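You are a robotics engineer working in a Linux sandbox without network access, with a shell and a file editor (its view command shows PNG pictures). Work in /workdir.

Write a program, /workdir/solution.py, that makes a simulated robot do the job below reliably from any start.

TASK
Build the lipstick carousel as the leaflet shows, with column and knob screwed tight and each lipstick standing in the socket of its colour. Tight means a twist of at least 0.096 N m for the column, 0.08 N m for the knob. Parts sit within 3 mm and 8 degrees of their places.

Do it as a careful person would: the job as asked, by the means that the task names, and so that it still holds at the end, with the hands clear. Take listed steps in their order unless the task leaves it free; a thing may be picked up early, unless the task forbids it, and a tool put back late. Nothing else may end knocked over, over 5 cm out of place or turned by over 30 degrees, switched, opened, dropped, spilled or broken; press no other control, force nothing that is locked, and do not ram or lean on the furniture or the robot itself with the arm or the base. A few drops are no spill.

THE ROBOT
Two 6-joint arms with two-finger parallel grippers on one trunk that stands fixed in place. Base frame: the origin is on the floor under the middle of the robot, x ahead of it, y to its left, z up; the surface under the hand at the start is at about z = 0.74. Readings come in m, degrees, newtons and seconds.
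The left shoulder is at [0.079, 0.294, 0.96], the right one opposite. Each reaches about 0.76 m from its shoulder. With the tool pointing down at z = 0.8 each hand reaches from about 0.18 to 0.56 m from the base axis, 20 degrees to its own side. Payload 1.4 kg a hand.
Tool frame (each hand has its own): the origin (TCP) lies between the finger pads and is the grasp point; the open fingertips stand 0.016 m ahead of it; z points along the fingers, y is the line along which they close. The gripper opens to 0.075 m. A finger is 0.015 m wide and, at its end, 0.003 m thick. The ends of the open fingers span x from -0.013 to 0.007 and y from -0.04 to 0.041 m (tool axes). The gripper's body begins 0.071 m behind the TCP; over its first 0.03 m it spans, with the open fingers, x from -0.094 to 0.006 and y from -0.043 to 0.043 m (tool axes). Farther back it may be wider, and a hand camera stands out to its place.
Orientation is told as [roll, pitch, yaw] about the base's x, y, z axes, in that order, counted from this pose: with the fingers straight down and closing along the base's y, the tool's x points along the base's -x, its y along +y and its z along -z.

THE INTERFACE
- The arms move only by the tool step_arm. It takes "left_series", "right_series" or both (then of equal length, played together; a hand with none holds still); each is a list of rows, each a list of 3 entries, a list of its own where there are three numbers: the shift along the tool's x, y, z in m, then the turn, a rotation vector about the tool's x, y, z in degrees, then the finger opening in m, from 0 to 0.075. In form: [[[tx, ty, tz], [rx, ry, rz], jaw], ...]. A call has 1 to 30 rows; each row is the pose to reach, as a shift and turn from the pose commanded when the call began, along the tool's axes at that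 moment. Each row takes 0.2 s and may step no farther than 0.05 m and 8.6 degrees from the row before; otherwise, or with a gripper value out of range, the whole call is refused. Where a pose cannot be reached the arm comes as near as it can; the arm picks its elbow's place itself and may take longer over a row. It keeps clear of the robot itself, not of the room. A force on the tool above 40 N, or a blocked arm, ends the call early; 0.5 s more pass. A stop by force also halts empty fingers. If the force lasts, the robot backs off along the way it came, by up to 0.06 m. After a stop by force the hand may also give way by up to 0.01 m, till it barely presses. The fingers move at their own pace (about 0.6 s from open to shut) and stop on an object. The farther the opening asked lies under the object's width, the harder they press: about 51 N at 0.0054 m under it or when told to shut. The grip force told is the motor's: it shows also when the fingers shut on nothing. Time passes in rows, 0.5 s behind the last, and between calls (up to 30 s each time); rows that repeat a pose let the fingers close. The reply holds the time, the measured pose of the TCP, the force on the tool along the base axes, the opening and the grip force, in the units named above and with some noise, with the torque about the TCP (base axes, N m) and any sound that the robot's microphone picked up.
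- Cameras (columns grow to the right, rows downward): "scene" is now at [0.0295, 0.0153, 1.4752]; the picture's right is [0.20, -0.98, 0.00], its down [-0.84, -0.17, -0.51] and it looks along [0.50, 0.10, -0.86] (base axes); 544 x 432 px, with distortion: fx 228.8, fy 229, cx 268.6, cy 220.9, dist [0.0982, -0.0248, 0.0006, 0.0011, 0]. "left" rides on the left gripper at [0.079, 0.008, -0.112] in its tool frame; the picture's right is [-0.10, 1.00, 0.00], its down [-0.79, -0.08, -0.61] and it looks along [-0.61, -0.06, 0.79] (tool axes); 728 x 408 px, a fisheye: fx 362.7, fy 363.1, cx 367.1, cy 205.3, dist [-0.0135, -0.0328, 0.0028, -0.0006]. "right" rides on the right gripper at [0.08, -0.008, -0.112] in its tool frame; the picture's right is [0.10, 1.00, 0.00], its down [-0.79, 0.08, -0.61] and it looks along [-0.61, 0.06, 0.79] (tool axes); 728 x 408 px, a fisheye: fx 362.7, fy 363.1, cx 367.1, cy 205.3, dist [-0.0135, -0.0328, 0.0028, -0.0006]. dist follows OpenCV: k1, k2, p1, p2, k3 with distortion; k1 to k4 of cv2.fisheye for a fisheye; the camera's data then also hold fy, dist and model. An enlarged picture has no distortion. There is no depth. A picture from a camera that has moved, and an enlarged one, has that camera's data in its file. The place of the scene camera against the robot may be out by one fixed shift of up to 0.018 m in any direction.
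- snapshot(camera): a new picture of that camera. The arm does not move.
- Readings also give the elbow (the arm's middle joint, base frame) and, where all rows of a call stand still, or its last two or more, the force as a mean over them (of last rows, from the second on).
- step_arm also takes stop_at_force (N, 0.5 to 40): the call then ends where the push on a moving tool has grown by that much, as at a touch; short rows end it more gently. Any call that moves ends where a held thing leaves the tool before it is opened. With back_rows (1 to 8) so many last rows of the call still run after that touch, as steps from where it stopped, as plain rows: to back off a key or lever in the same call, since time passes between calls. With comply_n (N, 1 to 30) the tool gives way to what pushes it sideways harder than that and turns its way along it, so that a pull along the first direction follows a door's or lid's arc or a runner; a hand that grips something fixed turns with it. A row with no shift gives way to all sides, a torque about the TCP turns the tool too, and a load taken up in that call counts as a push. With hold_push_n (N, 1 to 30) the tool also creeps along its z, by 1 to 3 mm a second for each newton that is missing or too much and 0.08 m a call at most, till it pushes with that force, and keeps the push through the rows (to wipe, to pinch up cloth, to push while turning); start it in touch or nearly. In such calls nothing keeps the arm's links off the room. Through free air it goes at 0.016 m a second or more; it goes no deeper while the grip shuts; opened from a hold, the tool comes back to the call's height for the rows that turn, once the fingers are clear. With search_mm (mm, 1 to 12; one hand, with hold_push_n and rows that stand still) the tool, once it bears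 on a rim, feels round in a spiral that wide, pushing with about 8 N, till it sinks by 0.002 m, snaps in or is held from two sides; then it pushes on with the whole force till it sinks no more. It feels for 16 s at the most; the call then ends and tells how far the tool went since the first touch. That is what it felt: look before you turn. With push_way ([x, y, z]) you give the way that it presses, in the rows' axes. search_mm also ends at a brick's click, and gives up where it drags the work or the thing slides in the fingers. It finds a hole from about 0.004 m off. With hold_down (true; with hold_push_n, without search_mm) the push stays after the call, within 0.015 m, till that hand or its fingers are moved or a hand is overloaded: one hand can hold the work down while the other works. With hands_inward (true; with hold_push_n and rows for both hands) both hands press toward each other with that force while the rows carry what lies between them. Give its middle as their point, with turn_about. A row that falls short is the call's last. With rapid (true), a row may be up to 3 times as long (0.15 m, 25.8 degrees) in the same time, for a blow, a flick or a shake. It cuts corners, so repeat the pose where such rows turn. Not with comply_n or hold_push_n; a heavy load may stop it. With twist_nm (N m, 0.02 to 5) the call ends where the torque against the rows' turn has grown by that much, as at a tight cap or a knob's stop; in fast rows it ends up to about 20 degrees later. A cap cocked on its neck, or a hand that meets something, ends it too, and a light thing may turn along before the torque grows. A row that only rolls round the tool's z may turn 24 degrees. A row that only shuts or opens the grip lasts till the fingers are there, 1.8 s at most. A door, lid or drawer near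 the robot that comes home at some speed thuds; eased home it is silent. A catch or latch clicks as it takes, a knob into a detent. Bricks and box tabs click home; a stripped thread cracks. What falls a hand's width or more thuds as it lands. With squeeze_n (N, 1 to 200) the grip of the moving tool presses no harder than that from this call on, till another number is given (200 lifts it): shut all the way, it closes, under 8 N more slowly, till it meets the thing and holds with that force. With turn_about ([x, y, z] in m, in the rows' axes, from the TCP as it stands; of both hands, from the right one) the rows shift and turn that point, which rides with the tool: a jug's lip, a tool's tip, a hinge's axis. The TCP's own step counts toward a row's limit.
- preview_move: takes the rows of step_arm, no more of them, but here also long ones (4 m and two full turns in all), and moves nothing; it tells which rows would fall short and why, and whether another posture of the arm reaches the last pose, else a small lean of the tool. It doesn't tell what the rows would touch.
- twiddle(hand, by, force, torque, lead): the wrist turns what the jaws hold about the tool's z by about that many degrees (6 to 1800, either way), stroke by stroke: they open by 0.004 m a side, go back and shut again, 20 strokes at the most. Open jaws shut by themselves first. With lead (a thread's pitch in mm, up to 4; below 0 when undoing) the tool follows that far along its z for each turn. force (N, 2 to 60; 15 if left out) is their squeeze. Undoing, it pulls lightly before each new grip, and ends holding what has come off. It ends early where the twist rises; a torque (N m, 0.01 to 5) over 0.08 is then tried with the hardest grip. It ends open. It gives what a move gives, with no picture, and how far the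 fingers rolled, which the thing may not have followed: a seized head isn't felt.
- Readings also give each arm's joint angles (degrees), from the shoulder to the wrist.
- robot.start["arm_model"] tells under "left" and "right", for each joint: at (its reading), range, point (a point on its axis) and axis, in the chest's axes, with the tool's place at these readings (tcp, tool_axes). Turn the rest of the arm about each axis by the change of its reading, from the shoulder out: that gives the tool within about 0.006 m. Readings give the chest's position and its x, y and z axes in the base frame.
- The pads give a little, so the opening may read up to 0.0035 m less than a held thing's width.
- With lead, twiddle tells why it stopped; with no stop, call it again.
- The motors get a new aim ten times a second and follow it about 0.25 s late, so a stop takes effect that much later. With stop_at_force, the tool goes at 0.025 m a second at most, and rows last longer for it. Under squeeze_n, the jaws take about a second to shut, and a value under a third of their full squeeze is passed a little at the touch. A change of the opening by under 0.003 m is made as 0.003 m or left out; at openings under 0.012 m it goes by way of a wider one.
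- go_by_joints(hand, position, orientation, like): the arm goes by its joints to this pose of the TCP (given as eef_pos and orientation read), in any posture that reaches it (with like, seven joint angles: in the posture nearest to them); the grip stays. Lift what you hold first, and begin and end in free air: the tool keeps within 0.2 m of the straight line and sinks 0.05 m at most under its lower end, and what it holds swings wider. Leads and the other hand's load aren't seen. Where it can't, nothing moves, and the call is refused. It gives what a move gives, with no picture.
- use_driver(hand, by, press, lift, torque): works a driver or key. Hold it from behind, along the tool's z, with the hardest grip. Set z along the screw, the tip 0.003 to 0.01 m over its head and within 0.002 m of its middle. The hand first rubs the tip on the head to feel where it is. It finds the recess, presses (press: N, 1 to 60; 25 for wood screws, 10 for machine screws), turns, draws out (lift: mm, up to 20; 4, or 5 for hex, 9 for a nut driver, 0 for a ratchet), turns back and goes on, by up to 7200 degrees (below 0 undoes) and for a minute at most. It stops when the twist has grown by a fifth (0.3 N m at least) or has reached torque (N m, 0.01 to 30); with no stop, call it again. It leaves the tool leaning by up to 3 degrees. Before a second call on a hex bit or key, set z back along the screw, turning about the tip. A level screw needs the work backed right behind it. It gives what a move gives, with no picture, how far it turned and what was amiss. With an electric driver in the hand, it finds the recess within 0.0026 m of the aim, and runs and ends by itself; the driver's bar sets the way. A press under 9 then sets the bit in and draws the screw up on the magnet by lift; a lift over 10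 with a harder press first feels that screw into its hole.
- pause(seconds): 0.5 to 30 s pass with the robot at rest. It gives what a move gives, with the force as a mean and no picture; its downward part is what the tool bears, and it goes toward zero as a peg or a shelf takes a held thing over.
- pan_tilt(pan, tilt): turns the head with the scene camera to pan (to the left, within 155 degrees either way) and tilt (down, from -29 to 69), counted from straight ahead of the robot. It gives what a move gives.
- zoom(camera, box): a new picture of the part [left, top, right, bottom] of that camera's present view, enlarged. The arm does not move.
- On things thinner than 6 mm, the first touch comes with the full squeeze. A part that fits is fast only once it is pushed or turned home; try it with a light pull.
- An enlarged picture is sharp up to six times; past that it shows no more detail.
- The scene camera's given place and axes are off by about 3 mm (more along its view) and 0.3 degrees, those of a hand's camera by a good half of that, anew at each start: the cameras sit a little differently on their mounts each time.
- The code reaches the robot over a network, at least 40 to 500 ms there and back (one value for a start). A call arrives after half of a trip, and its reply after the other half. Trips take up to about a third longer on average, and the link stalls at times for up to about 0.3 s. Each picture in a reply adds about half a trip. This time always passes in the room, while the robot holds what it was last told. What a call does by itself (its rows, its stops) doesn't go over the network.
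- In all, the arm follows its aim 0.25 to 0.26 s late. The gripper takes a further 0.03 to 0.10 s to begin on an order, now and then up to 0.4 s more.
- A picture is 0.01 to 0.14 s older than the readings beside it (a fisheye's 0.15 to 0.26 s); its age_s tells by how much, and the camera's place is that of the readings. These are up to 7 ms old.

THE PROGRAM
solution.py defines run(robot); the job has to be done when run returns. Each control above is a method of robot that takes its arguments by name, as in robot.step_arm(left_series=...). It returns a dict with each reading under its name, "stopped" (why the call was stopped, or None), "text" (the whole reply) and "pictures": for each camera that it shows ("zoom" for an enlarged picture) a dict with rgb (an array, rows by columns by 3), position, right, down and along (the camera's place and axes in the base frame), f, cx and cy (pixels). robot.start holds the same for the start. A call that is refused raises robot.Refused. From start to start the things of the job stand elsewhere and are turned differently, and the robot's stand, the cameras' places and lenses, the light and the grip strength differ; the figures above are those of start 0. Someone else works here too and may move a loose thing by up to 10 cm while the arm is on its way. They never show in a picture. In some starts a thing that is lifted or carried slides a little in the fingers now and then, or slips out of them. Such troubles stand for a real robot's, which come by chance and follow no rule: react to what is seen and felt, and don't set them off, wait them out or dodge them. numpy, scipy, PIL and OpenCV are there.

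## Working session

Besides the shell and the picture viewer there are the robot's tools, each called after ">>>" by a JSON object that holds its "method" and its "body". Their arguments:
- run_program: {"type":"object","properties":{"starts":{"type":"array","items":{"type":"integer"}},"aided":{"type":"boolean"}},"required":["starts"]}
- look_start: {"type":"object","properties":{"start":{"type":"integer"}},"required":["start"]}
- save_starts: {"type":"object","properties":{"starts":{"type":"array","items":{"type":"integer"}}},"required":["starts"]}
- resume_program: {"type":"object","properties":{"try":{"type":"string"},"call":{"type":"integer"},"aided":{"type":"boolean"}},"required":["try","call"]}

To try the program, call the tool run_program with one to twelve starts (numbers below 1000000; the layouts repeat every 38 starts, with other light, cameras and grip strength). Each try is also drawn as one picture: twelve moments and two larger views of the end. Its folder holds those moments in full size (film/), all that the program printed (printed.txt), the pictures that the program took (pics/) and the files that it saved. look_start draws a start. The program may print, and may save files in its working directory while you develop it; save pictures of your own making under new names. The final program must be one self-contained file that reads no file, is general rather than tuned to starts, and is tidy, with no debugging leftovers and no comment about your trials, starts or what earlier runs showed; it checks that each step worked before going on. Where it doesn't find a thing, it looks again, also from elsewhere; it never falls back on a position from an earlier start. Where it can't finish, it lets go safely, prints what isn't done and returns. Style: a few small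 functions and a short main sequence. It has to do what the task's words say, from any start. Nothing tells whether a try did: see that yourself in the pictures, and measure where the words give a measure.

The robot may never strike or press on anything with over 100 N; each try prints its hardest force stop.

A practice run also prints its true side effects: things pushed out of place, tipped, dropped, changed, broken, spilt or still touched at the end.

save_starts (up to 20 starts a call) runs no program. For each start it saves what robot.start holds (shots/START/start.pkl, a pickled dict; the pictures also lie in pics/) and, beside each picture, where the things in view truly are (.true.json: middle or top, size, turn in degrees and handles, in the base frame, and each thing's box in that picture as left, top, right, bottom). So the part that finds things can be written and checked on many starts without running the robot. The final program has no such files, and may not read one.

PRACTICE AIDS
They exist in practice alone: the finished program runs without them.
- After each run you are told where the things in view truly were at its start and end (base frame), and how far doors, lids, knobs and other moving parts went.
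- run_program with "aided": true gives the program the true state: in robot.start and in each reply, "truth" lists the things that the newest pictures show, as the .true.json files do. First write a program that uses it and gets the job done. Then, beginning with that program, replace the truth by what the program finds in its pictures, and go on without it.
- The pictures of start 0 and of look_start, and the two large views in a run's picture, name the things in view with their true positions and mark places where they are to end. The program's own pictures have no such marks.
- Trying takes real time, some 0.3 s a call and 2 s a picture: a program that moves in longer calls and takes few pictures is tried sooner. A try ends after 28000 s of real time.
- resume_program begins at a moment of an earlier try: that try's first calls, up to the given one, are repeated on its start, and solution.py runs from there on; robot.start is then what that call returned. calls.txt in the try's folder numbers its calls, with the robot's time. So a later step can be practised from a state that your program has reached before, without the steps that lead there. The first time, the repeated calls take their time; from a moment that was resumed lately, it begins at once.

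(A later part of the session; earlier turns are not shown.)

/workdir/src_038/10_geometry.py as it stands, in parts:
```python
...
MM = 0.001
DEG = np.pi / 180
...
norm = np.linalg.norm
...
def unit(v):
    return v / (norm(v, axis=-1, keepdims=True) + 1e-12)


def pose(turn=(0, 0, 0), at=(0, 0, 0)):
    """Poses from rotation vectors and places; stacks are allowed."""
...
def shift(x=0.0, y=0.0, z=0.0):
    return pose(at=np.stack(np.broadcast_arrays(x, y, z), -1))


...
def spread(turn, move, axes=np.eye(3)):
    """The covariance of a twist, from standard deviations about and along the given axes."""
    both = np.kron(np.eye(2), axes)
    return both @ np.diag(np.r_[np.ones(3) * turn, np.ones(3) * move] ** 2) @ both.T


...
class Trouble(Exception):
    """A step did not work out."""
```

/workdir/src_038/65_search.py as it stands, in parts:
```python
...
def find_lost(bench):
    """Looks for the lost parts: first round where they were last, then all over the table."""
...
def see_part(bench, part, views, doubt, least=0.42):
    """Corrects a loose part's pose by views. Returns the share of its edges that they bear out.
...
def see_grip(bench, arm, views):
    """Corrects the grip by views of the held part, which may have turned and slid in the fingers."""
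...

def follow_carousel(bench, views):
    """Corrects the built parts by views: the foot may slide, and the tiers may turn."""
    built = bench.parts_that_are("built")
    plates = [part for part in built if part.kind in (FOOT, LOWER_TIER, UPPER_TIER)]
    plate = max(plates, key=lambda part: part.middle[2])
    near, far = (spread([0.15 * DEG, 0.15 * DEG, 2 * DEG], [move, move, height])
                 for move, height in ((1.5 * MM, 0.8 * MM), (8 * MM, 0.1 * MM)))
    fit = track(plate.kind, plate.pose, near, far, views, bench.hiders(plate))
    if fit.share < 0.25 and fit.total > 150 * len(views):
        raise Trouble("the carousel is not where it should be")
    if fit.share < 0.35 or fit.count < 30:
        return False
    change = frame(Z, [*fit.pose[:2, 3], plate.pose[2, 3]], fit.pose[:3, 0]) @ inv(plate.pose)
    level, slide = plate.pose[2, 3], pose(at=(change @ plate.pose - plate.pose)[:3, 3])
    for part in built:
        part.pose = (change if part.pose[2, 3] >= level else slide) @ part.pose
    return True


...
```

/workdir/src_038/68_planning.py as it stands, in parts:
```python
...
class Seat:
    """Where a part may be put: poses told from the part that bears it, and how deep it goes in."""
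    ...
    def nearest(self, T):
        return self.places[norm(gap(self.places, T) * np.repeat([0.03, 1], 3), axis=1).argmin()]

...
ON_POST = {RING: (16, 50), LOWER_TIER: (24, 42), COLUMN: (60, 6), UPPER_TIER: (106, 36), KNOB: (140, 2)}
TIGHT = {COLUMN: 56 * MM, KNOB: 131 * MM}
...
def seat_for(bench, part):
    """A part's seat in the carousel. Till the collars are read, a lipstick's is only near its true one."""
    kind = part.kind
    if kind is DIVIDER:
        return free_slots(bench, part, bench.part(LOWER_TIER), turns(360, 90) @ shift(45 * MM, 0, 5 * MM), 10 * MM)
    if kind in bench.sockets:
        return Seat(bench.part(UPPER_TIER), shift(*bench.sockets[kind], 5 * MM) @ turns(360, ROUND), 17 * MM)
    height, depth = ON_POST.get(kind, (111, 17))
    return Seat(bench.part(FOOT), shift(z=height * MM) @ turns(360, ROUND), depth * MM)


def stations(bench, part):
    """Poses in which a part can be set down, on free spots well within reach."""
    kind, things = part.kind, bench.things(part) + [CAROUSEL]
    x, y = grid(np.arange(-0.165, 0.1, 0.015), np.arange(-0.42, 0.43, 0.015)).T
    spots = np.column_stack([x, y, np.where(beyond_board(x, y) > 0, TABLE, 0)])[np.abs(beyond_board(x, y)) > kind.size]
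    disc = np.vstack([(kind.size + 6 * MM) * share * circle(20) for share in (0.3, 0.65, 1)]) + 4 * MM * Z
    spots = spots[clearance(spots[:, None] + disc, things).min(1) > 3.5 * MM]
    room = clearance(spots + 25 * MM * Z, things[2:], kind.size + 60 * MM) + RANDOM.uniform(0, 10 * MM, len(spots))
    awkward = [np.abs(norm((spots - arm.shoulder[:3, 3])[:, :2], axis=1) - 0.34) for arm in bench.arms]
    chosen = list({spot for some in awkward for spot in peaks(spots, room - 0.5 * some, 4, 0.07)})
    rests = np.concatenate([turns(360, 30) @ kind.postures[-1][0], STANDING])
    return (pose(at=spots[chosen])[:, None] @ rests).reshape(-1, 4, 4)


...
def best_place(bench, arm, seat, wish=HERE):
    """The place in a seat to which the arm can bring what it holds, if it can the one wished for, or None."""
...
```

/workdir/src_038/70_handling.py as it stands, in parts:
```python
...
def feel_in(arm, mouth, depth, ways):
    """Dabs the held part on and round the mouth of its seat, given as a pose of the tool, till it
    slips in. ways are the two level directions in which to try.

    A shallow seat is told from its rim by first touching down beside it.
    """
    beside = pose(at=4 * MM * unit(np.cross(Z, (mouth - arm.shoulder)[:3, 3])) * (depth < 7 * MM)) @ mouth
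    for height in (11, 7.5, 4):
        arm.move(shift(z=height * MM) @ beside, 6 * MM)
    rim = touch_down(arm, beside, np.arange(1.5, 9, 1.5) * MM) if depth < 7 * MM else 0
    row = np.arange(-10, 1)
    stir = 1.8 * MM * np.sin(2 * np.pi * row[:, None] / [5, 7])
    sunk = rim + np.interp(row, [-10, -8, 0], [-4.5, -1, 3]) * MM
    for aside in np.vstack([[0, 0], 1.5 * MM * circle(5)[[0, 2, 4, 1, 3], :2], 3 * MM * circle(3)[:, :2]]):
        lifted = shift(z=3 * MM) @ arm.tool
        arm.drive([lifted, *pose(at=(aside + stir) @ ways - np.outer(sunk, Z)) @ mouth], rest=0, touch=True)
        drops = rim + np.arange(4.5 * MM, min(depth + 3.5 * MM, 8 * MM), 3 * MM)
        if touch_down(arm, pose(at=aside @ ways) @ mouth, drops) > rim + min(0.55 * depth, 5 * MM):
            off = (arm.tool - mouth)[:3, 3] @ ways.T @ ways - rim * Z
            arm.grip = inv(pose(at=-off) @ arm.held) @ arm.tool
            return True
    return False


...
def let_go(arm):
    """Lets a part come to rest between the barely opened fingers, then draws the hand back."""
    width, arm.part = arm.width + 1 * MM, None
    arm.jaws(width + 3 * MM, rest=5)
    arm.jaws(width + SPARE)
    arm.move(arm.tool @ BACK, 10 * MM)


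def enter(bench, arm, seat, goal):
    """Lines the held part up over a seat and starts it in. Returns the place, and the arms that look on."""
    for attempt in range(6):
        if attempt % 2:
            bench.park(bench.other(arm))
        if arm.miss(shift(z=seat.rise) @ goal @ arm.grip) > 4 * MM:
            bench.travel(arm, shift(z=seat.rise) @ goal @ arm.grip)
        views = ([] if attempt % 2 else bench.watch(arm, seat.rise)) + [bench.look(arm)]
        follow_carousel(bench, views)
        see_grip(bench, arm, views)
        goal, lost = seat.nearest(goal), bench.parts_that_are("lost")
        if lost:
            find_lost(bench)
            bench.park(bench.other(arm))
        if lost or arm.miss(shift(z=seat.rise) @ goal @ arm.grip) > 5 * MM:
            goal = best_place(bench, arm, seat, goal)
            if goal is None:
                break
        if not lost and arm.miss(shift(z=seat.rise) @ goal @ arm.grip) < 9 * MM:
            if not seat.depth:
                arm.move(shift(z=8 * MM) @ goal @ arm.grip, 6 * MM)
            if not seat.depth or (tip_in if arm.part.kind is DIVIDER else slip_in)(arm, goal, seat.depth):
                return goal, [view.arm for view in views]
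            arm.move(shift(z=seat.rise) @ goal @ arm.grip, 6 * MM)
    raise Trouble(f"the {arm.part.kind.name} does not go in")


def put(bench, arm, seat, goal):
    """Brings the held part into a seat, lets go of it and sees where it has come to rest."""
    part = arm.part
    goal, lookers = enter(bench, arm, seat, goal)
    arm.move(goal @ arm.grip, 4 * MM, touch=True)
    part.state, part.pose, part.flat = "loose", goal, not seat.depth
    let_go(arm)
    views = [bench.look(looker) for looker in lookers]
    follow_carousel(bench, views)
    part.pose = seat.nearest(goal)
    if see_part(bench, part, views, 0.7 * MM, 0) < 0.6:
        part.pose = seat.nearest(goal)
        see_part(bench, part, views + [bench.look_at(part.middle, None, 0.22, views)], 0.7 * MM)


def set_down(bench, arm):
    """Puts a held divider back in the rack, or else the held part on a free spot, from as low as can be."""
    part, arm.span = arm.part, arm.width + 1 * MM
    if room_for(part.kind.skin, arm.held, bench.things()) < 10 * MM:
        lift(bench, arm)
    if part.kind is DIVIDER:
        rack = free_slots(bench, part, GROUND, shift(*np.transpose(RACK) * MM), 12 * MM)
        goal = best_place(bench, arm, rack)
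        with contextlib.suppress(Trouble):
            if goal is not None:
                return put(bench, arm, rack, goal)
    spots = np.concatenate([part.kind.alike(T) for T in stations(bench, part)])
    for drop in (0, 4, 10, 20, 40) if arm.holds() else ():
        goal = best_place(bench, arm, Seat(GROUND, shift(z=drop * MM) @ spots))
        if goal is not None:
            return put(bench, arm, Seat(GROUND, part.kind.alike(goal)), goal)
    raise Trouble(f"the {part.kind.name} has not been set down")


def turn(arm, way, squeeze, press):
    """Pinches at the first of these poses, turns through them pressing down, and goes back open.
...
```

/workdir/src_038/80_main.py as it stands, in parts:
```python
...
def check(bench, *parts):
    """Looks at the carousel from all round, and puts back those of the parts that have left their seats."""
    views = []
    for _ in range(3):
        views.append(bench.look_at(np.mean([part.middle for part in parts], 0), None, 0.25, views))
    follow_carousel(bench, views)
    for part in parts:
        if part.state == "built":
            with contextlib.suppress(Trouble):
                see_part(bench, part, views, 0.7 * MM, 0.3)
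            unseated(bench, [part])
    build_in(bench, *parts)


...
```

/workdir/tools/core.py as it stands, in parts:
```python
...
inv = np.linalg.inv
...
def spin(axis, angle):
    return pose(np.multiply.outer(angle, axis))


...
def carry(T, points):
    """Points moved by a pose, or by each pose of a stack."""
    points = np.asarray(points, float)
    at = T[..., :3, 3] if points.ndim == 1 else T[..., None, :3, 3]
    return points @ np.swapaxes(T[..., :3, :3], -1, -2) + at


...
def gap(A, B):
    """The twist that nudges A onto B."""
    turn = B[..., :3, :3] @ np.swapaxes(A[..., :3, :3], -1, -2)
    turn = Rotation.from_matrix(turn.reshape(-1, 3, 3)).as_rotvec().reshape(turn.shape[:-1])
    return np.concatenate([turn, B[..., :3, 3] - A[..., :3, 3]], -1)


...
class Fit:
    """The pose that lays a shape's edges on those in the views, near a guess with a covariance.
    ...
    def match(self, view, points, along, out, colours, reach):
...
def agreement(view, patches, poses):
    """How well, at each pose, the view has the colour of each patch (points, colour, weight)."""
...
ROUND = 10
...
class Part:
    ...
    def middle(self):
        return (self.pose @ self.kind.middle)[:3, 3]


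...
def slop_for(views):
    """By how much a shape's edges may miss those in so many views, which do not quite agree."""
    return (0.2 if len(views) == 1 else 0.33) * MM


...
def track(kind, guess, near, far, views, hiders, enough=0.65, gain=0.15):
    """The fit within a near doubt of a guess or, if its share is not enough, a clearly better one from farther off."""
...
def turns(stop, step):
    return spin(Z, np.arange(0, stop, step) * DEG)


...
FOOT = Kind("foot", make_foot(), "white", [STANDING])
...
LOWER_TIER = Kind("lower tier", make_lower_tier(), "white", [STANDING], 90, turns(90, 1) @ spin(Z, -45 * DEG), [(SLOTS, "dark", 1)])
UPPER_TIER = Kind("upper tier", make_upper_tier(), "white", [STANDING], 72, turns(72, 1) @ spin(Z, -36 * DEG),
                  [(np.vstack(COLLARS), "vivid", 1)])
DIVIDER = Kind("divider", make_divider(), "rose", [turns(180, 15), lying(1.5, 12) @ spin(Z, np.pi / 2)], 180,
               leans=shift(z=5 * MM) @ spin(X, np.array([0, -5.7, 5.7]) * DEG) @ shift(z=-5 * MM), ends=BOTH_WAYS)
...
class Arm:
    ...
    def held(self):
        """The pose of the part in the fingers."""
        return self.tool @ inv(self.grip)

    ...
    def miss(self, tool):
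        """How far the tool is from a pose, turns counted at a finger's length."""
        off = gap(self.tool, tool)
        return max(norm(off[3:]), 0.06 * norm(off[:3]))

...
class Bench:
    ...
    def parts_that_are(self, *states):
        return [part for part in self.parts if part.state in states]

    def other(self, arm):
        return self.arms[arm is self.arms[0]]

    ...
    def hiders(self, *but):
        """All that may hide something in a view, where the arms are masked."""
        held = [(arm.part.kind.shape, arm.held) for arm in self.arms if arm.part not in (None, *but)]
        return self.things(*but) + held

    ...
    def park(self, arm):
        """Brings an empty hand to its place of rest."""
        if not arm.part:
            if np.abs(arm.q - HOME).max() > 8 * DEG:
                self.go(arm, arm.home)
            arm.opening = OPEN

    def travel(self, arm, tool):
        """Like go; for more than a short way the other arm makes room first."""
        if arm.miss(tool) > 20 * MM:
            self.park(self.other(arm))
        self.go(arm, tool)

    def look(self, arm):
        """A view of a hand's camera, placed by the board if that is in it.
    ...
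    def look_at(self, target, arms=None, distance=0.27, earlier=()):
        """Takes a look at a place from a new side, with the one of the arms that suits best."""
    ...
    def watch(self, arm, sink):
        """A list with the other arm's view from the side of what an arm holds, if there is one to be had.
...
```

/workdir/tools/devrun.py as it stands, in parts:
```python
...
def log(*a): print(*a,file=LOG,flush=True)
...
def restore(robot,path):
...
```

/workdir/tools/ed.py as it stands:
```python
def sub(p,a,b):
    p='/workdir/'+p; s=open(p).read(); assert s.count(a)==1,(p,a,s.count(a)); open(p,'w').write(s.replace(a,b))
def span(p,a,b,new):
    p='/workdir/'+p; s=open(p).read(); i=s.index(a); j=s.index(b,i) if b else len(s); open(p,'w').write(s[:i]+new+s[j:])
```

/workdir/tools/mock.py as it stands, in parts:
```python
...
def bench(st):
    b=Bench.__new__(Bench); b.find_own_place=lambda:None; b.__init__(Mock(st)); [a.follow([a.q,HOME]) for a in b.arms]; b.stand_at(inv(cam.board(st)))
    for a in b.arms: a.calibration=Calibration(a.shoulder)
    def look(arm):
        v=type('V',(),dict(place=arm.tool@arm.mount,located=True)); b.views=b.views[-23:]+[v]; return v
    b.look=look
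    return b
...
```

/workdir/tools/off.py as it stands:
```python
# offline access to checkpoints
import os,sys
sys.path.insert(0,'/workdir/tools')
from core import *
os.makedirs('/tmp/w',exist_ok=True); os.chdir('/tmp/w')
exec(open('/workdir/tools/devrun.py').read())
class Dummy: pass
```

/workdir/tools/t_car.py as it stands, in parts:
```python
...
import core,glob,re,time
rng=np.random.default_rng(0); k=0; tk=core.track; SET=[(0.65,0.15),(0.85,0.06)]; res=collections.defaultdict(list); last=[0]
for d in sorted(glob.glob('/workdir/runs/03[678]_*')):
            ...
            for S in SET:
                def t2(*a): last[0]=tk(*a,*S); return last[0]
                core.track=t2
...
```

```bash
cd /workdir; export PYTHONPATH=$PYTHONPATH:/workdir/tools OMP_NUM_THREADS=1; cat > /tmp/e.py <<'EOF'
from ed import *
span('src/70_handling.py','def enter(','def set_down(','''def enter(bench, arm, seat, goal):
    """Lines the held part up over a seat and starts it in. Returns the place, and the arms that look on."""
    def above():
        return shift(z=seat.rise) @ goal @ arm.grip

    for attempt in range(6):
        if arm.miss(above()) > 4 * MM:
            bench.travel(arm, above())
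        views = bench.watch(arm, seat.rise) + [bench.look(arm)]
        if attempt and arm.part.kind in TIGHT and carousel_hangs(bench, views, seat.rise):
            return goal, [view.arm for view in views]
        follow_carousel(bench, views)
        see_grip(bench, arm, views)
        goal, lost = seat.nearest(goal), bench.parts_that_are("lost")
        find_lost(bench)
        if lost or attempt % 2:
            bench.park(bench.other(arm))
            views = views[-1:]
        if lost or arm.miss(above()) > 5 * MM:
            goal = best_place(bench, arm, seat, goal)
            if goal is None:
                break
        if not lost and arm.miss(above()) < 9 * MM:
            if not seat.depth:
                arm.move(shift(z=8 * MM) @ goal @ arm.grip, 6 * MM)
            if not seat.depth or (tip_in if arm.part.kind is DIVIDER else slip_in)(arm, goal, seat.depth):
                return goal, [view.arm for view in views]
            arm.move(above(), 6 * MM)
    raise Trouble(f"the {arm.part.kind.name} does not go in")


def put(bench, arm, seat, goal):
    """Brings the held part into a seat, lets go of it and sees where it has come to rest."""
    part = arm.part
    goal, lookers = enter(bench, arm, seat, goal)
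    arm.move(goal @ arm.grip, 4 * MM, touch=True)
    part.state, part.pose, part.flat = "loose", goal, not seat.depth
    let_go(arm)
    views = [bench.look(looker) for looker in lookers]
    if seat.depth and len(views) == 1:
        views.append(bench.look_at(part.middle, None, 0.22, views))
    follow_carousel(bench, views)
    part.pose = seat.nearest(goal)
    if see_part(bench, part, views, 0.7 * MM, 0) < 0.6:
        part.pose = seat.nearest(goal)
        see_part(bench, part, views + [bench.look_at(part.middle, None, 0.22, views)], 0.7 * MM)


''')
sub('src/70_handling.py','pose(at=4 * MM * unit(np.cross(Z','pose(at=6.5 * MM * unit(np.cross(Z')
sub('src/80_main.py','see_part(bench, part, views, 0.7 * MM, 0.3)','see_part(bench, part, views, 0.7 * MM, 0.5)')
span('src/65_search.py','def follow_carousel(','    if fit.share < 0.25','''def top_plate(bench):
    plates = [part for part in bench.parts_that_are("built") if part.kind in (FOOT, LOWER_TIER, UPPER_TIER)]
    return max(plates, key=lambda part: part.middle[2])


def carousel_hangs(bench, views, height):
    """Whether views show the carousel lifted by this height, as on a part that has caught its thread."""
    plate = top_plate(bench)
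    stands, hangs = (Fit(plate.kind.shape, shift(z=up) @ plate.pose, spread(1 * DEG, 3 * MM), views, slop=0.35 * MM)
                     for up in (0, height - 2 * MM))
    return hangs.share > max(1.3 * stands.share, 0.3)


def follow_carousel(bench, views):
    """Corrects the built parts by views: the foot may slide, and the tiers may turn."""
    plate = top_plate(bench)
    near, far = (spread([0.15 * DEG, 0.15 * DEG, 2 * DEG], [move, move, height])
                 for move, height in ((1.5 * MM, 0.8 * MM), (8 * MM, 0.1 * MM)))
    fit = track(plate.kind, plate.pose, near, far, views, bench.hiders(plate), 0.85, 0.06)
''')
sub('src/65_search.py','    for part in built:\n','    for part in bench.parts_that_are("built"):\n')
span('src/68_planning.py','    height, depth = ON_POST.get','def stations(','''    (height, depth), foot = ON_POST.get(kind, (111, 17)), bench.part(FOOT)
    places = shift(z=height * MM) @ turns(360, ROUND)
    if kind is LOWER_TIER:  # The dividers are easiest to put into slots that run aslant to the arm.
        along, across = (unit((foot.pose - bench.arms[0].shoulder)[:2, 3]) @ (foot.pose @ places)[:, :2, :2]).T
        places = places[np.abs(along * across) > 0.37]
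    return Seat(foot, places, depth * MM)


''')
EOF
python /tmp/e.py; python tools/build.py; grep -n "def unit" -A3 src/10_geometry.py
cat > tools/t_hang.py <<'EOF'
from off import *
import core,glob,re
out=collections.defaultdict(list)
for d in sorted(glob.glob('/workdir/runs/03[678]_*')):
    step=None
    for l in open(d+'/log.txt'):
        if l.startswith('## '): step=l.split()[1]
        m=re.match(r'   (grip) (\d+) (\S+) (\S+) (\w+) ',l)
        if not m or step not in '47': continue
        b=restore(Dummy(),f'{d}/cp_v{m[2]}.pkl'); V=b.views; P=top_plate(b); a=[a for a in b.arms if a.part][0]
        if norm(a.held[:2,3])>.03: continue
        def f(): return [round(Fit(P.kind.shape, shift(z=up) @ P.pose, spread(1 * DEG, 3 * MM), V, slop=0.35 * MM).share,2) for up in (0,.028)],carousel_hangs(b,V,.03)
        r=f(); P.pose=shift(.002,-.002,-.026)@P.pose
        print(d[-11:],step,m[5],r,f())
EOF
python tools/t_hang.py
```

```text
2367 lines
29:def unit(v):
30-    return v / (norm(v, axis=-1, keepdims=True) + 1e-12)
31-
32-
036_start10 4 rL ([np.float64(0.62), np.float64(0.17)], np.False_) ([np.float64(0.2), np.float64(0.62)], np.False_)
036_start10 7 rl ([np.float64(0.7), np.float64(0.15)], np.False_) ([np.float64(0.14), np.float64(0.7)], np.True_)
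036_start11 4 rl ([np.float64(0.56), np.float64(0.23)], np.False_) ([np.float64(0.24), np.float64(0.55)], np.False_)
036_start11 7 rl ([np.float64(0.79), np.float64(0.16)], np.False_) ([np.float64(0.12), np.float64(0.79)], np.True_)
/036_start8 4 rL ([np.float64(0.47), np.float64(0.2)], np.False_) ([np.float64(0.16), np.float64(0.45)], np.False_)
/036_start8 7 rl ([np.float64(0.77), np.float64(0.15)], np.False_) ([np.float64(0.15), np.float64(0.77)], np.True_)
/036_start9 4 rL ([np.float64(0.54), np.float64(0.11)], np.False_) ([np.float64(0.12), np.float64(0.53)], np.False_)
/036_start9 7 lR ([np.float64(0.58), np.float64(0.12)], np.False_) ([np.float64(0.15), np.float64(0.59)], np.True_)
037_start12 4 rL ([np.float64(0.44), np.float64(0.12)], np.False_) ([np.float64(0.16), np.float64(0.43)], np.False_)
037_start12 7 rl ([np.float64(0.79), np.float64(0.16)], np.False_) ([np.float64(0.13), np.float64(0.8)], np.True_)
037_start13 4 rL ([np.float64(0.46), np.float64(0.14)], np.False_) ([np.float64(0.21), np.float64(0.47)], np.False_)
037_start13 7 r ([np.float64(0.72), np.float64(0.22)], np.False_) ([np.float64(0.23), np.float64(0.73)], np.True_)
037_start14 4 lr ([np.float64(0.54), np.float64(0.18)], np.False_) ([np.float64(0.23), np.float64(0.52)], np.False_)
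037_start14 7 rl ([np.float64(0.8), np.float64(0.13)], np.False_) ([np.float64(0.14), np.float64(0.8)], np.True_)
037_start15 4 l ([np.float64(0.23), np.float64(0.11)], np.False_) ([np.float64(0.04), np.float64(0.23)], np.False_)
037_start15 7 lr ([np.float64(0.68), np.float64(0.15)], np.False_) ([np.float64(0.13), np.float64(0.69)], np.True_)
037_start15 7 r ([np.float64(0.74), np.float64(0.18)], np.False_) ([np.float64(0.15), np.float64(0.74)], np.True_)
038_start16 4 rl ([np.float64(0.51), np.float64(0.16)], np.False_) ([np.float64(0.19), np.float64(0.51)], np.False_)
038_start16 7 R ([np.float64(0.74), np.float64(0.1)], np.False_) ([np.float64(0.35), np.float64(0.75)], np.True_)
038_start16 7 R ([np.float64(0.75), np.float64(0.12)], np.False_) ([np.float64(0.36), np.float64(0.73)], np.True_)
038_start16 7 lR ([np.float64(0.65), np.float64(0.15)], np.False_) ([np.float64(0.19), np.float64(0.65)], np.True_)
038_start17 4 lr ([np.float64(0.55), np.float64(0.2)], np.False_) ([np.float64(0.17), np.float64(0.56)], np.False_)
038_start17 7 rl ([np.float64(0.64), np.float64(0.16)], np.False_) ([np.float64(0.18), np.float64(0.63)], np.True_)
038_start18 4 lr ([np.float64(0.41), np.float64(0.1)], np.False_) ([np.float64(0.21), np.float64(0.42)], np.False_)
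038_start18 7 lR ([np.float64(0.69), np.float64(0.16)], np.False_) ([np.float64(0.19), np.float64(0.69)], np.True_)
038_start19 4 rL ([np.float64(0.42), np.float64(0.12)], np.False_) ([np.float64(0.18), np.float64(0.41)], np.False_)
038_start19 7 rL ([np.float64(0.72), np.float64(0.14)], np.False_) ([np.float64(0.16), np.float64(0.73)], np.True_)
```

```bash
cd /workdir; export PYTHONPATH=$PYTHONPATH:/workdir/tools OMP_NUM_THREADS=1; python - <<'EOF'
from ed import *
sub('src/65_search.py','max(1.3 * stands.share, 0.3)','max(1.6 * stands.share, 0.2)')
sub('tools/t_car.py','SET=[(0.65,0.15),(0.85,0.06)]','SET=[(0.85,0.06)]')
sub('tools/t_car.py','tk(*a,*S)','tk(*a[:6],*S)')
EOF
python tools/build.py; (python tools/t_car.py 0 > /tmp/c0.txt 2>&1 &  python tools/plansim.py 4 5:2 11 > /tmp/p.txt 2>&1; wait); cat /tmp/c0.txt | cut -c1-150; cat /tmp/p.txt
```

```text
2367 lines
/036_start8 399 lower lr [-5.0,0.0,0.0] ('[-4.5,0.3,-0.2]', np.float64(0.7), 283, 0.9)
/036_start9 367 lower lr [-16.0,-1.0,5.0] ('[5.1,0.0,-0.1]', np.float64(0.63), 254, 0.9)
/036_start9 367 lower lr [-13.0,0.0,0.0] ('[-12.9,-0.1,0.1]', np.float64(0.56), 250, 0.8)
037_start12 678 upper lr [2.0,4.0,-0.0] ('[1.8,2.0,-1.4]', np.float64(0.62), 93, 0.6)
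037_start12 678 upper lr [9.0,0.0,0.0] ('[8.1,-0.1,-0.1]', np.float64(0.58), 92, 0.5)
037_start13 844 upper rl [18.0,-0.0,-4.0] ('[18.1,-0.3,-4.4]', np.float64(0.29), 317, 2.5)
037_start13 844 upper rl [13.0,0.0,0.0] ('[12.7,0.0,-0.1]', np.float64(0.29), 342, 2.5)
038_start16 474 upper R [-29.0,-1.0,5.0] ('[-72.3,0.1,-0.0]', np.float64(0.63), 248, 1.5)
038_start17 413 lower lr [-14.0,4.0,-3.0] ('[7.0,0.1,0.0]', np.float64(0.63), 293, 1.0)
038_start17 413 lower lr [11.0,0.0,0.0] ('[11.6,0.1,-0.1]', np.float64(0.58), 293, 1.0)
038_start18 620 lower lr [26.0,3.0,7.0] ('[25.3,-0.5,-0.0]', np.float64(0.61), 213, 0.8)
038_start18 620 lower lr [7.0,0.0,0.0] ('[5.5,-0.2,-0.4]', np.float64(0.61), 291, 0.9)
038_start18 829 upper L [0.0,0.0,0.0] ('[-0.4,1.0,-0.3]', np.float64(0.48), 206, 0.6)
038_start18 829 upper L [5.0,0.0,0.0] ('[0.7,1.2,-0.1]', np.float64(0.47), 207, 0.6)
038_start19 318 lower rL [29.0,0.0,-7.0] ('[31.3,-0.0,-0.3]', np.float64(0.6), 393, 1.1)
{((0.85, 0.06), True): (1, 51), ((0.85, 0.06), False): (14, 102)}
4 OK cpu 53 colR-3.3 oraR-2.9 purL-3.2 | takes 17
5:2 OK cpu 61 colR-3.2 pinR-4.2 purL-3.0 | takes 17
11 OK cpu 44 colL-4.0 <aside knoL-2.5 <aside pinL-3.4 | takes 16
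```

```bash
cd /workdir; for d in runs/03[3-8]_*; do echo -n "${d:5}: "; awk '/^## 2 /{f=1} /^## 4 /{f=0} f&&/carousel/{split($3,a,","); printf "%s ", substr(a[1],2)} f&&/TRUTH.*divider/{printf "T%s ", $NF}' $d/log.txt; echo -n " || "; awk '/^## 10 /{f=1} f&&/carousel/{split($3,a,","); printf "%s ", substr(a[1],2)} f&&/TRUTH.*lipst/{printf "T%s ", $NF}' $d/log.txt; echo; done | cut -c1-220
```

```text
033_start6:  || -0.2 0.1 1.9 0.6 -1.1 
033_start7:  || 3.1 2.1 1.4 
034_start7:  || 
035_start4: T7 T65 T6 T11  || 
035_start5:  || -2.7 T43 T43 -5.8 T44 T6 -7.0 T9 T5 
035_start8:  || 
036_start10: -0.9  || -3.4 0.1 -1.5 -2.6 
036_start11: 21.5 -0.3 0.5  || -0.1 1.3 
036_start8:  || -0.1 -1.6 0.1 0.0 3.8 
036_start9:  || 1.5 T7 
037_start12:  || T139 0.0 0.0 0.0 0.4 
037_start13:  || 0.3 -0.0 -0.2 T37 0.0 0.4 T37 -0.6 -0.2 
037_start14:  || T756 0.0 0.0 
037_start15:  || 
038_start16: T8 T4 -0.1 T7 T7 -0.0 T8 -1.2 T10  || 1.9 2.0 
038_start17: T49  || 
038_start18:  || 0.3 2.8 0.0 0.0 -0.6 2.7 1.2 
038_start19:  || 0.6 0.0 -3.7 3.0 -1.5 T67 
```

```bash
cd /workdir; grep "## 1 " -A24 runs/036_start11/log.txt | cut -c1-170
```

```text
## 1 build_in lower tier call 183 t 404
 take lower tier left call 183 merit -0.1 w 28 at [-4.0,-4.0,29.0] tilts 20 20 from [-21.0,333.0,0.0] to [0.0,-0.0,24.0] 0
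   part 187 [0.0,0.0,-0.1,0.1,0.2,0.0] 0.81 l ([0.1, -0.3, -0.1], 0.1, 0)
   grip 198 [0.1,-0.3,0.1,0.7,-1.4,-0.5] 0.79/820 rl ([0.2, -0.1, -0.3], 0.5, 0)
   dabs [3.7,3.9,8.3] [0.6,-0.7,0.0]
   let go [-0.0,-0.0,0.3,0.5,0.1,0.6] [1.0,-0.0,-0.0]
   part 218 [0.0,-0.1,0.3,-0.1,0.8,-0.3] 0.83 rl ([-0.2, 0.6, -0.7], 0.1, 0)
## 2 build_in divider call 218 t 474
 take divider left call 218 merit -0.1 w 3 at [-16.0,0.0,48.0] tilts 13 13 from [48.0,88.0,0.0] to [-42.0,15.0,29.0] 0
   part 222 [0.0,-0.0,-0.0,0.2,-0.4,-0.0] 0.92 l ([0.3, -0.3, 0.0], 0.1, 0)
   creep call 230 2 [-0.2,0.1,-0.0,0.5,-0.9,1.2]
   carousel True [21.5,0.9,0.7] 0.85/883 [0.8,0.6] l foot[0.0,0.0,33.0]y-90t0
   grip 233 [-0.4,-0.4,-0.1,1.0,-0.5,0.1] 0.91/104 rl ([0.2, 0.6, 0.1], 1.3, 1)
   grip 237 [0.0,-0.3,0.0,0.4,0.1,0.2] 0.87/53 l ([0.4, 0.6, -0.0], 0.6, 1)
   dabs [7.6] [0.0,-0.6,0.0]
   let go [-0.2,0.1,0.1,0.3,0.6,0.4] [2.0,-3.0,4.0]
   part 252 [0.2,0.3,0.6,-0.3,0.0,-0.1] 0.89 l ([-0.5, 0.5, -0.1], 0.4, 0)
 take divider left call 252 merit -0.1 w 3 at [-14.0,0.0,53.0] tilts 22 22 from [48.0,118.0,0.0] to [45.0,2.0,29.0] 0
   part 255 [-0.0,0.0,0.1,0.7,-0.7,0.0] 0.87 l ([0.9, -0.7, 0.0], 0.1, 0)
   creep call 263 2 [-0.2,-0.6,0.0,1.9,-0.7,1.8]
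   grip 266 [0.0,0.2,0.0,-0.4,0.1,-0.0] 0.85/130 rl ([-0.4, -0.4, 0.9], 0.6, 1)
   carousel True [-0.3,0.1,1.6] 0.82/402 [0.2,2.1] l foot[0.0,0.0,33.0]y-90t0
   grip 270 [-0.2,0.2,0.3,-0.0,-0.4,0.2] 0.84/67 l ([-0.3, 0.9, 1.1], 0.7, 1)
   dabs [6.9] [-0.3,-0.0,0.0]
   let go [-0.8,0.2,0.2,-0.3,-0.4,0.3] [3.0,-1.0,1.0]
```

```bash
cd /workdir; export PYTHONPATH=$PYTHONPATH:/workdir/tools OMP_NUM_THREADS=1; cat > tools/t_yaw.py <<'EOF'
from off import *
import core,glob,re,time
rng=np.random.default_rng(0); k=0
near=spread([0.15*DEG,0.15*DEG,2*DEG],[1.5*MM,1.5*MM,.8*MM])
for d in sorted(glob.glob('/workdir/runs/03[678]_*')):
    step=None
    for l in open(d+'/log.txt'):
        if l.startswith('## '): step=l.split()[1]
        m=re.match(r'   (grip) (\d+) (\S+) (\S+) (\w+) \((\[.*\]), (\S+), (\S+)\)',l)
        if not m or step!=sys.argv[1]: continue
        k+=1
        if k%2: continue
        b=restore(Dummy(),f'{d}/cp_v{m[2]}.pkl'); V=b.views; P=top_plate(b); H=b.hiders(P); K=P.kind
        D=[p for p in b.parts if p.state=='built' and p.kind is DIVIDER and K is LOWER_TIER]
        rose=[(carry(inv(P.pose)@p.pose,DIVIDER.inside),'rose',1) for p in D]
        ang=lambda marks:int(np.argmax(sum(agreement(v,marks,P.pose@K.twins) for v in V))-len(K.twins)//2)
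        F=[Fit(K.shape,P.pose@spin(Z,a*DEG),near,V,H,4*MM,slop=slop_for(V)) for a in (0,-6,6,-12,12,25)]
        print(d[-9:],m[2],m[5],len(D),'twin',ang(K.marks),ang(list(K.marks)+rose),F[0].total,[(round(gap(P.pose,f.pose)[2]/DEG),round(f.merit)) for f in F])
EOF
python tools/t_yaw.py 2; python tools/t_yaw.py 10 | head -20
```

```text
6_start10 173 rl 1 twin -1 -1 777 [(0, 306), (-7, 163), (6, 181), (-11, 147), (12, 155), (25, 113)]
6_start10 238 rl 3 twin -7 -2 619 [(0, 269), (-7, 182), (7, 164), (-11, 159), (9, 145), (25, 114)]
6_start11 237 l 0 twin -1 -1 410 [(0, 206), (-7, 98), (7, 109), (-11, 105), (11, 114), (25, 89)]
6_start11 270 l 1 twin -5 8 402 [(0, 195), (-7, 110), (7, 120), (-11, 104), (11, 122), (25, 86)]
6_start11 346 rl 3 twin 1 0 569 [(0, 268), (-6, 139), (7, 152), (-10, 130), (10, 143), (25, 122)]
6_start11 393 rl 3 twin 1 1 569 [(0, 266), (-7, 151), (7, 149), (-10, 125), (12, 140), (25, 117)]
36_start8 210 rl 1 twin -2 1 723 [(0, 316), (-7, 170), (7, 175), (-11, 155), (11, 159), (24, 114)]
36_start8 273 rl 3 twin 13 0 607 [(0, 247), (-7, 164), (6, 173), (-11, 148), (12, 169), (25, 144)]
36_start9 150 rl 1 twin -9 -8 766 [(0, 305), (-7, 163), (7, 148), (-9, 160), (11, 148), (24, 117)]
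36_start9 217 rl 3 twin 12 1 602 [(0, 287), (-7, 191), (6, 183), (-11, 167), (11, 176), (25, 156)]
7_start12 175 rl 1 twin -11 0 744 [(0, 361), (-8, 235), (6, 220), (-9, 204), (11, 205), (25, 180)]
7_start12 241 rl 3 twin -3 0 621 [(0, 270), (-7, 172), (7, 172), (-11, 157), (12, 140), (24, 119)]
7_start13 202 rl 1 twin 1 1 764 [(0, 347), (-7, 180), (7, 186), (-10, 179), (9, 162), (27, 131)]
7_start13 265 rl 3 twin -7 0 617 [(0, 218), (-7, 114), (6, 92), (-10, 100), (10, 94), (23, 42)]
7_start14 224 rl 1 twin 9 -1 723 [(0, 344), (-7, 183), (6, 195), (-10, 169), (10, 193), (24, 166)]
7_start14 286 rl 3 twin 1 1 569 [(0, 278), (-6, 183), (6, 185), (-11, 162), (12, 164), (25, 127)]
7_start15 183 rl 1 twin 0 0 727 [(0, 357), (-7, 140), (7, 136), (-10, 132), (10, 132), (25, 94)]
7_start15 254 rl 3 twin -9 1 582 [(0, 249), (-6, 132), (7, 155), (-10, 140), (10, 148), (23, 126)]
8_start16 172 rl 1 twin 2 2 751 [(0, 366), (-7, 212), (7, 213), (-10, 214), (9, 209), (26, 177)]
8_start16 210 l 2 twin -4 -2 360 [(0, 173), (-6, 81), (6, 88), (-11, 57), (11, 74), (24, 53)]
8_start16 272 rl 3 twin 1 1 595 [(0, 246), (-7, 180), (7, 176), (-11, 166), (13, 173), (25, 144)]
8_start17 131 rl 0 twin 0 0 772 [(0, 370), (-7, 198), (7, 201), (-9, 187), (10, 197), (25, 177)]
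8_start17 212 lr 1 twin 11 -1 797 [(0, 405), (-7, 251), (7, 268), (-11, 223), (10, 238), (25, 216)]
8_start17 276 rl 3 twin -13 -1 572 [(0, 275), (-7, 177), (6, 171), (-10, 169), (11, 154), (22, 123)]
8_start18 160 rl 1 twin 2 -8 772 [(0, 340), (-7, 194), (7, 179), (-11, 169), (10, 170), (25, 143)]
8_start18 223 rl 3 twin -13 -1 606 [(0, 275), (-7, 182), (5, 163), (-12, 162), (11, 184), (24, 137)]
8_start19 155 rl 1 twin 9 4 735 [(0, 332), (-7, 184), (7, 189), (-10, 171), (11, 189), (24, 152)]
8_start19 220 rl 3 twin -3 -1 605 [(0, 199), (-5, 154), (6, 155), (-11, 131), (10, 150), (23, 104)]
6_start10 575 rl 0 twin -1 -1 443 [(0, 240), (0, 239), (0, 237), (-10, 11), (7, 35), (24, -12)]
6_start10 621 r 0 twin 4 4 241 [(0, 46), (-1, 38), (1, 39), (-13, -29), (10, -21), (23, -25)]
6_start10 676 rl 0 twin -1 -1 299 [(0, 103), (0, 99), (0, 99), (-13, -3), (9, 3), (27, -14)]
6_start11 838 rl 0 twin 0 0 370 [(0, 160), (0, 154), (0, 161), (-11, -18), (5, 27), (26, -42)]
6_start11 912 rl 0 twin 0 0 358 [(0, 140), (0, 141), (0, 141), (-8, 29), (8, 20), (24, 0)]
36_start8 541 rL 0 twin 1 1 345 [(0, 95), (-1, 72), (1, 85), (-9, -10), (10, -17), (26, -30)]
36_start8 571 rl 0 twin 0 0 520 [(0, 193), (0, 190), (0, 183), (-10, -25), (12, -25), (26, -50)]
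36_start8 625 r 0 twin -36 -36 0 [(0, 0), (-6, 0), (6, 0), (-12, 0), (12, 0), (25, 0)]
36_start8 675 rl 0 twin 0 0 276 [(0, 103), (0, 98), (0, 106), (-13, 13), (12, 9), (24, -3)]
36_start9 582 lr 0 twin 1 1 402 [(0, 132), (0, 130), (0, 124), (-3, 36), (11, -8), (28, -16)]
36_start9 647 l 0 twin -36 -36 0 [(0, 0), (-6, 0), (6, 0), (-12, 0), (12, 0), (25, 0)]
36_start9 674 rL 0 twin 0 0 303 [(0, 84), (-1, 86), (1, 81), (-8, 35), (7, 21), (26, -3)]
7_start12 604 lr 0 twin -36 -36 0 [(0, 0), (-6, 0), (6, 0), (-12, 0), (12, 0), (25, 0)]
7_start12 655 lr 0 twin -4 -4 70 [(0, 36), (-6, 19), (3, 28), (-12, 23), (12, 18), (25, 6)]
7_start12 702 lr 0 twin -19 -19 26 [(0, 12), (-7, 11), (4, 5), (-12, 9), (13, 3), (25, 2)]
7_start12 752 rl 0 twin 0 0 376 [(0, 193), (0, 189), (0, 189), (-9, 18), (6, 43), (25, -2)]
7_start13 590 lr 0 twin 0 0 188 [(0, 61), (-1, 52), (4, 37), (-11, 4), (8, 28), (26, 1)]
7_start13 637 R 0 twin 2 2 259 [(0, 62), (-1, 64), (1, 30), (-9, -27), (12, -30), (25, -38)]
7_start13 786 R 0 twin 4 4 77 [(0, 17), (-2, 18), (6, 9), (-9, -9), (10, -13), (24, -22)]
7_start13 844 rl 0 twin -1 -1 359 [(0, 60), (-1, 32), (1, 45), (-8, -5), (10, -13), (25, -19)]
```

```bash
cd /workdir; export PYTHONPATH=$PYTHONPATH:/workdir/tools OMP_NUM_THREADS=1; python - <<'EOF'
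from ed import *
span('src/65_search.py','    plate = top_plate(bench)\n    near, far','    if fit.share < 0.25','''    plate = top_plate(bench)
    kind, hiders = plate.kind, bench.hiders(plate)
    near, far = (spread([0.15 * DEG, 0.15 * DEG, 2 * DEG], [move, move, height])
                 for move, height in ((1.5 * MM, 0.8 * MM), (8 * MM, 0.1 * MM)))
    fit = track(kind, plate.pose, near, far, views, hiders, 0.65, 0.1)
    for turned in fit.pose @ kind.twins[3::6] if fit.share < 0.75 else ():
        other = Fit(kind.shape, turned, near, views, hiders, 4 * MM, slop=slop_for(views))
        if other.merit > fit.merit + 10 + 0.05 * fit.total:
            fit = other
''')
sub('tools/t_car.py','SET=[(0.85,0.06)]','SET=[(0.85,0.06),(0.65,0.1)]')
EOF
python tools/build.py; (python tools/t_car.py 0 > /tmp/c0.txt 2>&1 &  python tools/t_car.py 2 > /tmp/c2.txt 2>&1; wait); cat /tmp/c0.txt /tmp/c2.txt | sed 's/np.float64//g' | cut -c1-150
```

```text
2372 lines
/036_start8 399 lower lr [6.0,1.0,-3.0] ('[0.6,0.1,0.1]', (0.75), 277, 1.7) ('[6.8,0.2,-0.2]', (0.64), 303, 1.7)
/036_start8 399 lower lr [-5.0,0.0,0.0] ('[-4.5,0.3,-0.2]', (0.7), 283, 1.8) ('[-4.5,0.3,-0.2]', (0.7), 283, 0.9)
/036_start9 367 lower lr [-16.0,-1.0,5.0] ('[5.0,0.0,-0.1]', (0.62), 258, 1.3) ('[-15.9,-0.3,0.4]', (0.54), 257, 1.3)
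/036_start9 367 lower lr [-13.0,0.0,0.0] ('[5.3,0.0,-0.1]', (0.63), 259, 1.3) ('[-12.9,-0.1,0.1]', (0.56), 250, 1.1)
037_start12 678 upper lr [2.0,4.0,-0.0] ('[1.8,2.0,-1.4]', (0.62), 93, 0.7) ('[1.8,2.0,-1.4]', (0.62), 93, 0.8)
037_start12 678 upper lr [9.0,0.0,0.0] ('[8.1,-0.1,-0.1]', (0.58), 92, 0.7) ('[8.1,-0.1,-0.1]', (0.58), 92, 0.7)
038_start16 474 upper R [-29.0,-1.0,5.0] ('[0.1,0.2,-0.0]', (0.57), 249, 1.3) ('[0.8,-2.1,-0.4]', (0.51), 265, 1.3)
038_start17 413 lower lr [11.0,0.0,0.0] ('[0.7,0.0,-0.1]', (0.66), 292, 1.3) ('[11.6,0.1,-0.1]', (0.58), 293, 1.3)
038_start18 620 lower lr [26.0,3.0,7.0] ('[-0.6,-0.2,0.6]', (0.58), 273, 1.4) ('[25.7,-0.4,0.1]', (0.65), 190, 1.5)
038_start18 620 lower lr [7.0,0.0,0.0] ('[-2.3,-0.1,-0.4]', (0.61), 291, 1.6) ('[-2.3,-0.1,-0.4]', (0.61), 291, 1.5)
038_start18 829 upper L [-22.0,6.0,-4.0] ('[-21.5,5.5,-4.6]', (0.2), 203, 1.6) ('[-21.5,5.5,-4.6]', (0.2), 203, 1.6)
038_start19 318 lower rL [29.0,0.0,-7.0] ('[31.3,-0.0,-0.3]', (0.6), 393, 1.5) ('[31.3,-0.0,-0.3]', (0.6), 393, 1.6)
{((0.85, 0.06), True): (0, 51), ((0.65, 0.1), True): (0, 51), ((0.85, 0.06), False): (8, 102), ((0.65, 0.1), False): (12, 102)}
/036_start9 90 foot rL [26.0,-0.0,6.0] ('[26.0,0.5,0.9]', (0.96), 70, 0.0) ('[26.0,0.5,0.9]', (0.96), 70, 0.0)
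037_start12 398 lower lr [-16.0,-1.0,5.0] ('[0.9,0.1,-0.1]', (0.73), 265, 1.8) ('[-13.2,0.1,0.0]', (0.65), 258, 0.9)
037_start12 398 lower lr [-13.0,0.0,0.0] ('[1.5,0.1,-0.1]', (0.74), 273, 1.7) ('[-12.0,0.2,-0.2]', (0.64), 289, 1.5)
037_start13 333 lower rL [13.0,0.0,0.0] ('[12.5,-0.1,-0.0]', (0.67), 338, 1.2) ('[12.5,-0.1,-0.0]', (0.67), 338, 0.6)
037_start13 590 upper lr [-0.0,-1.0,7.0] ('[-0.4,-0.3,0.3]', (0.66), 192, 0.8) ('[0.2,-3.4,8.1]', (0.57), 192, 0.8)
037_start13 786 upper R [27.0,2.0,8.0] ('[57.9,-2.9,5.7]', (0.21), 96, 1.0) ('[57.9,-2.9,5.7]', (0.21), 96, 1.0)
037_start15 391 lower lr [0.0,0.0,0.0] ('[20.4,-0.2,0.1]', (0.61), 275, 1.7) ('[-0.0,0.0,-0.0]', (0.54), 276, 1.5)
037_start15 391 lower lr [23.0,-6.0,8.0] ('[19.3,-0.1,-0.0]', (0.73), 219, 1.6) ('[19.6,-0.1,-0.0]', (0.71), 217, 1.6)
037_start15 391 lower lr [10.0,0.0,0.0] ('[8.1,0.0,-0.0]', (0.61), 277, 1.6) ('[8.1,0.0,-0.0]', (0.61), 277, 1.5)
038_start18 886 upper rl [-27.0,-1.0,7.0] ('[-27.4,-2.0,5.9]', (0.58), 38, 0.5) ('[-11.9,34.2,18.9]', (0.54), 67, 0.9)
038_start18 886 upper rl [10.0,0.0,0.0] ('[7.8,0.9,0.0]', (0.76), 50, 0.3) ('[7.8,0.9,0.0]', (0.76), 50, 0.0)
038_start19 428 lower r [22.0,7.0,-6.0] ('[21.9,7.3,-5.7]', (0.61), 38, 0.5) ('[21.9,7.3,-5.7]', (0.66), 35, 0.5)
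038_start19 428 lower r [-13.0,0.0,0.0] ('[20.9,0.2,0.5]', (0.76), 62, 0.3) ('[22.3,0.8,1.2]', (0.74), 58, 0.6)
038_start19 718 upper lr [14.0,0.0,0.0] ('[2.1,-6.4,0.4]', (0.63), 99, 0.8) ('[2.1,-6.4,0.4]', (0.6), 107, 0.8)
{((0.85, 0.06), True): (1, 41), ((0.65, 0.1), True): (0, 41), ((0.85, 0.06), False): (11, 82), ((0.65, 0.1), False): (13, 82)}
```

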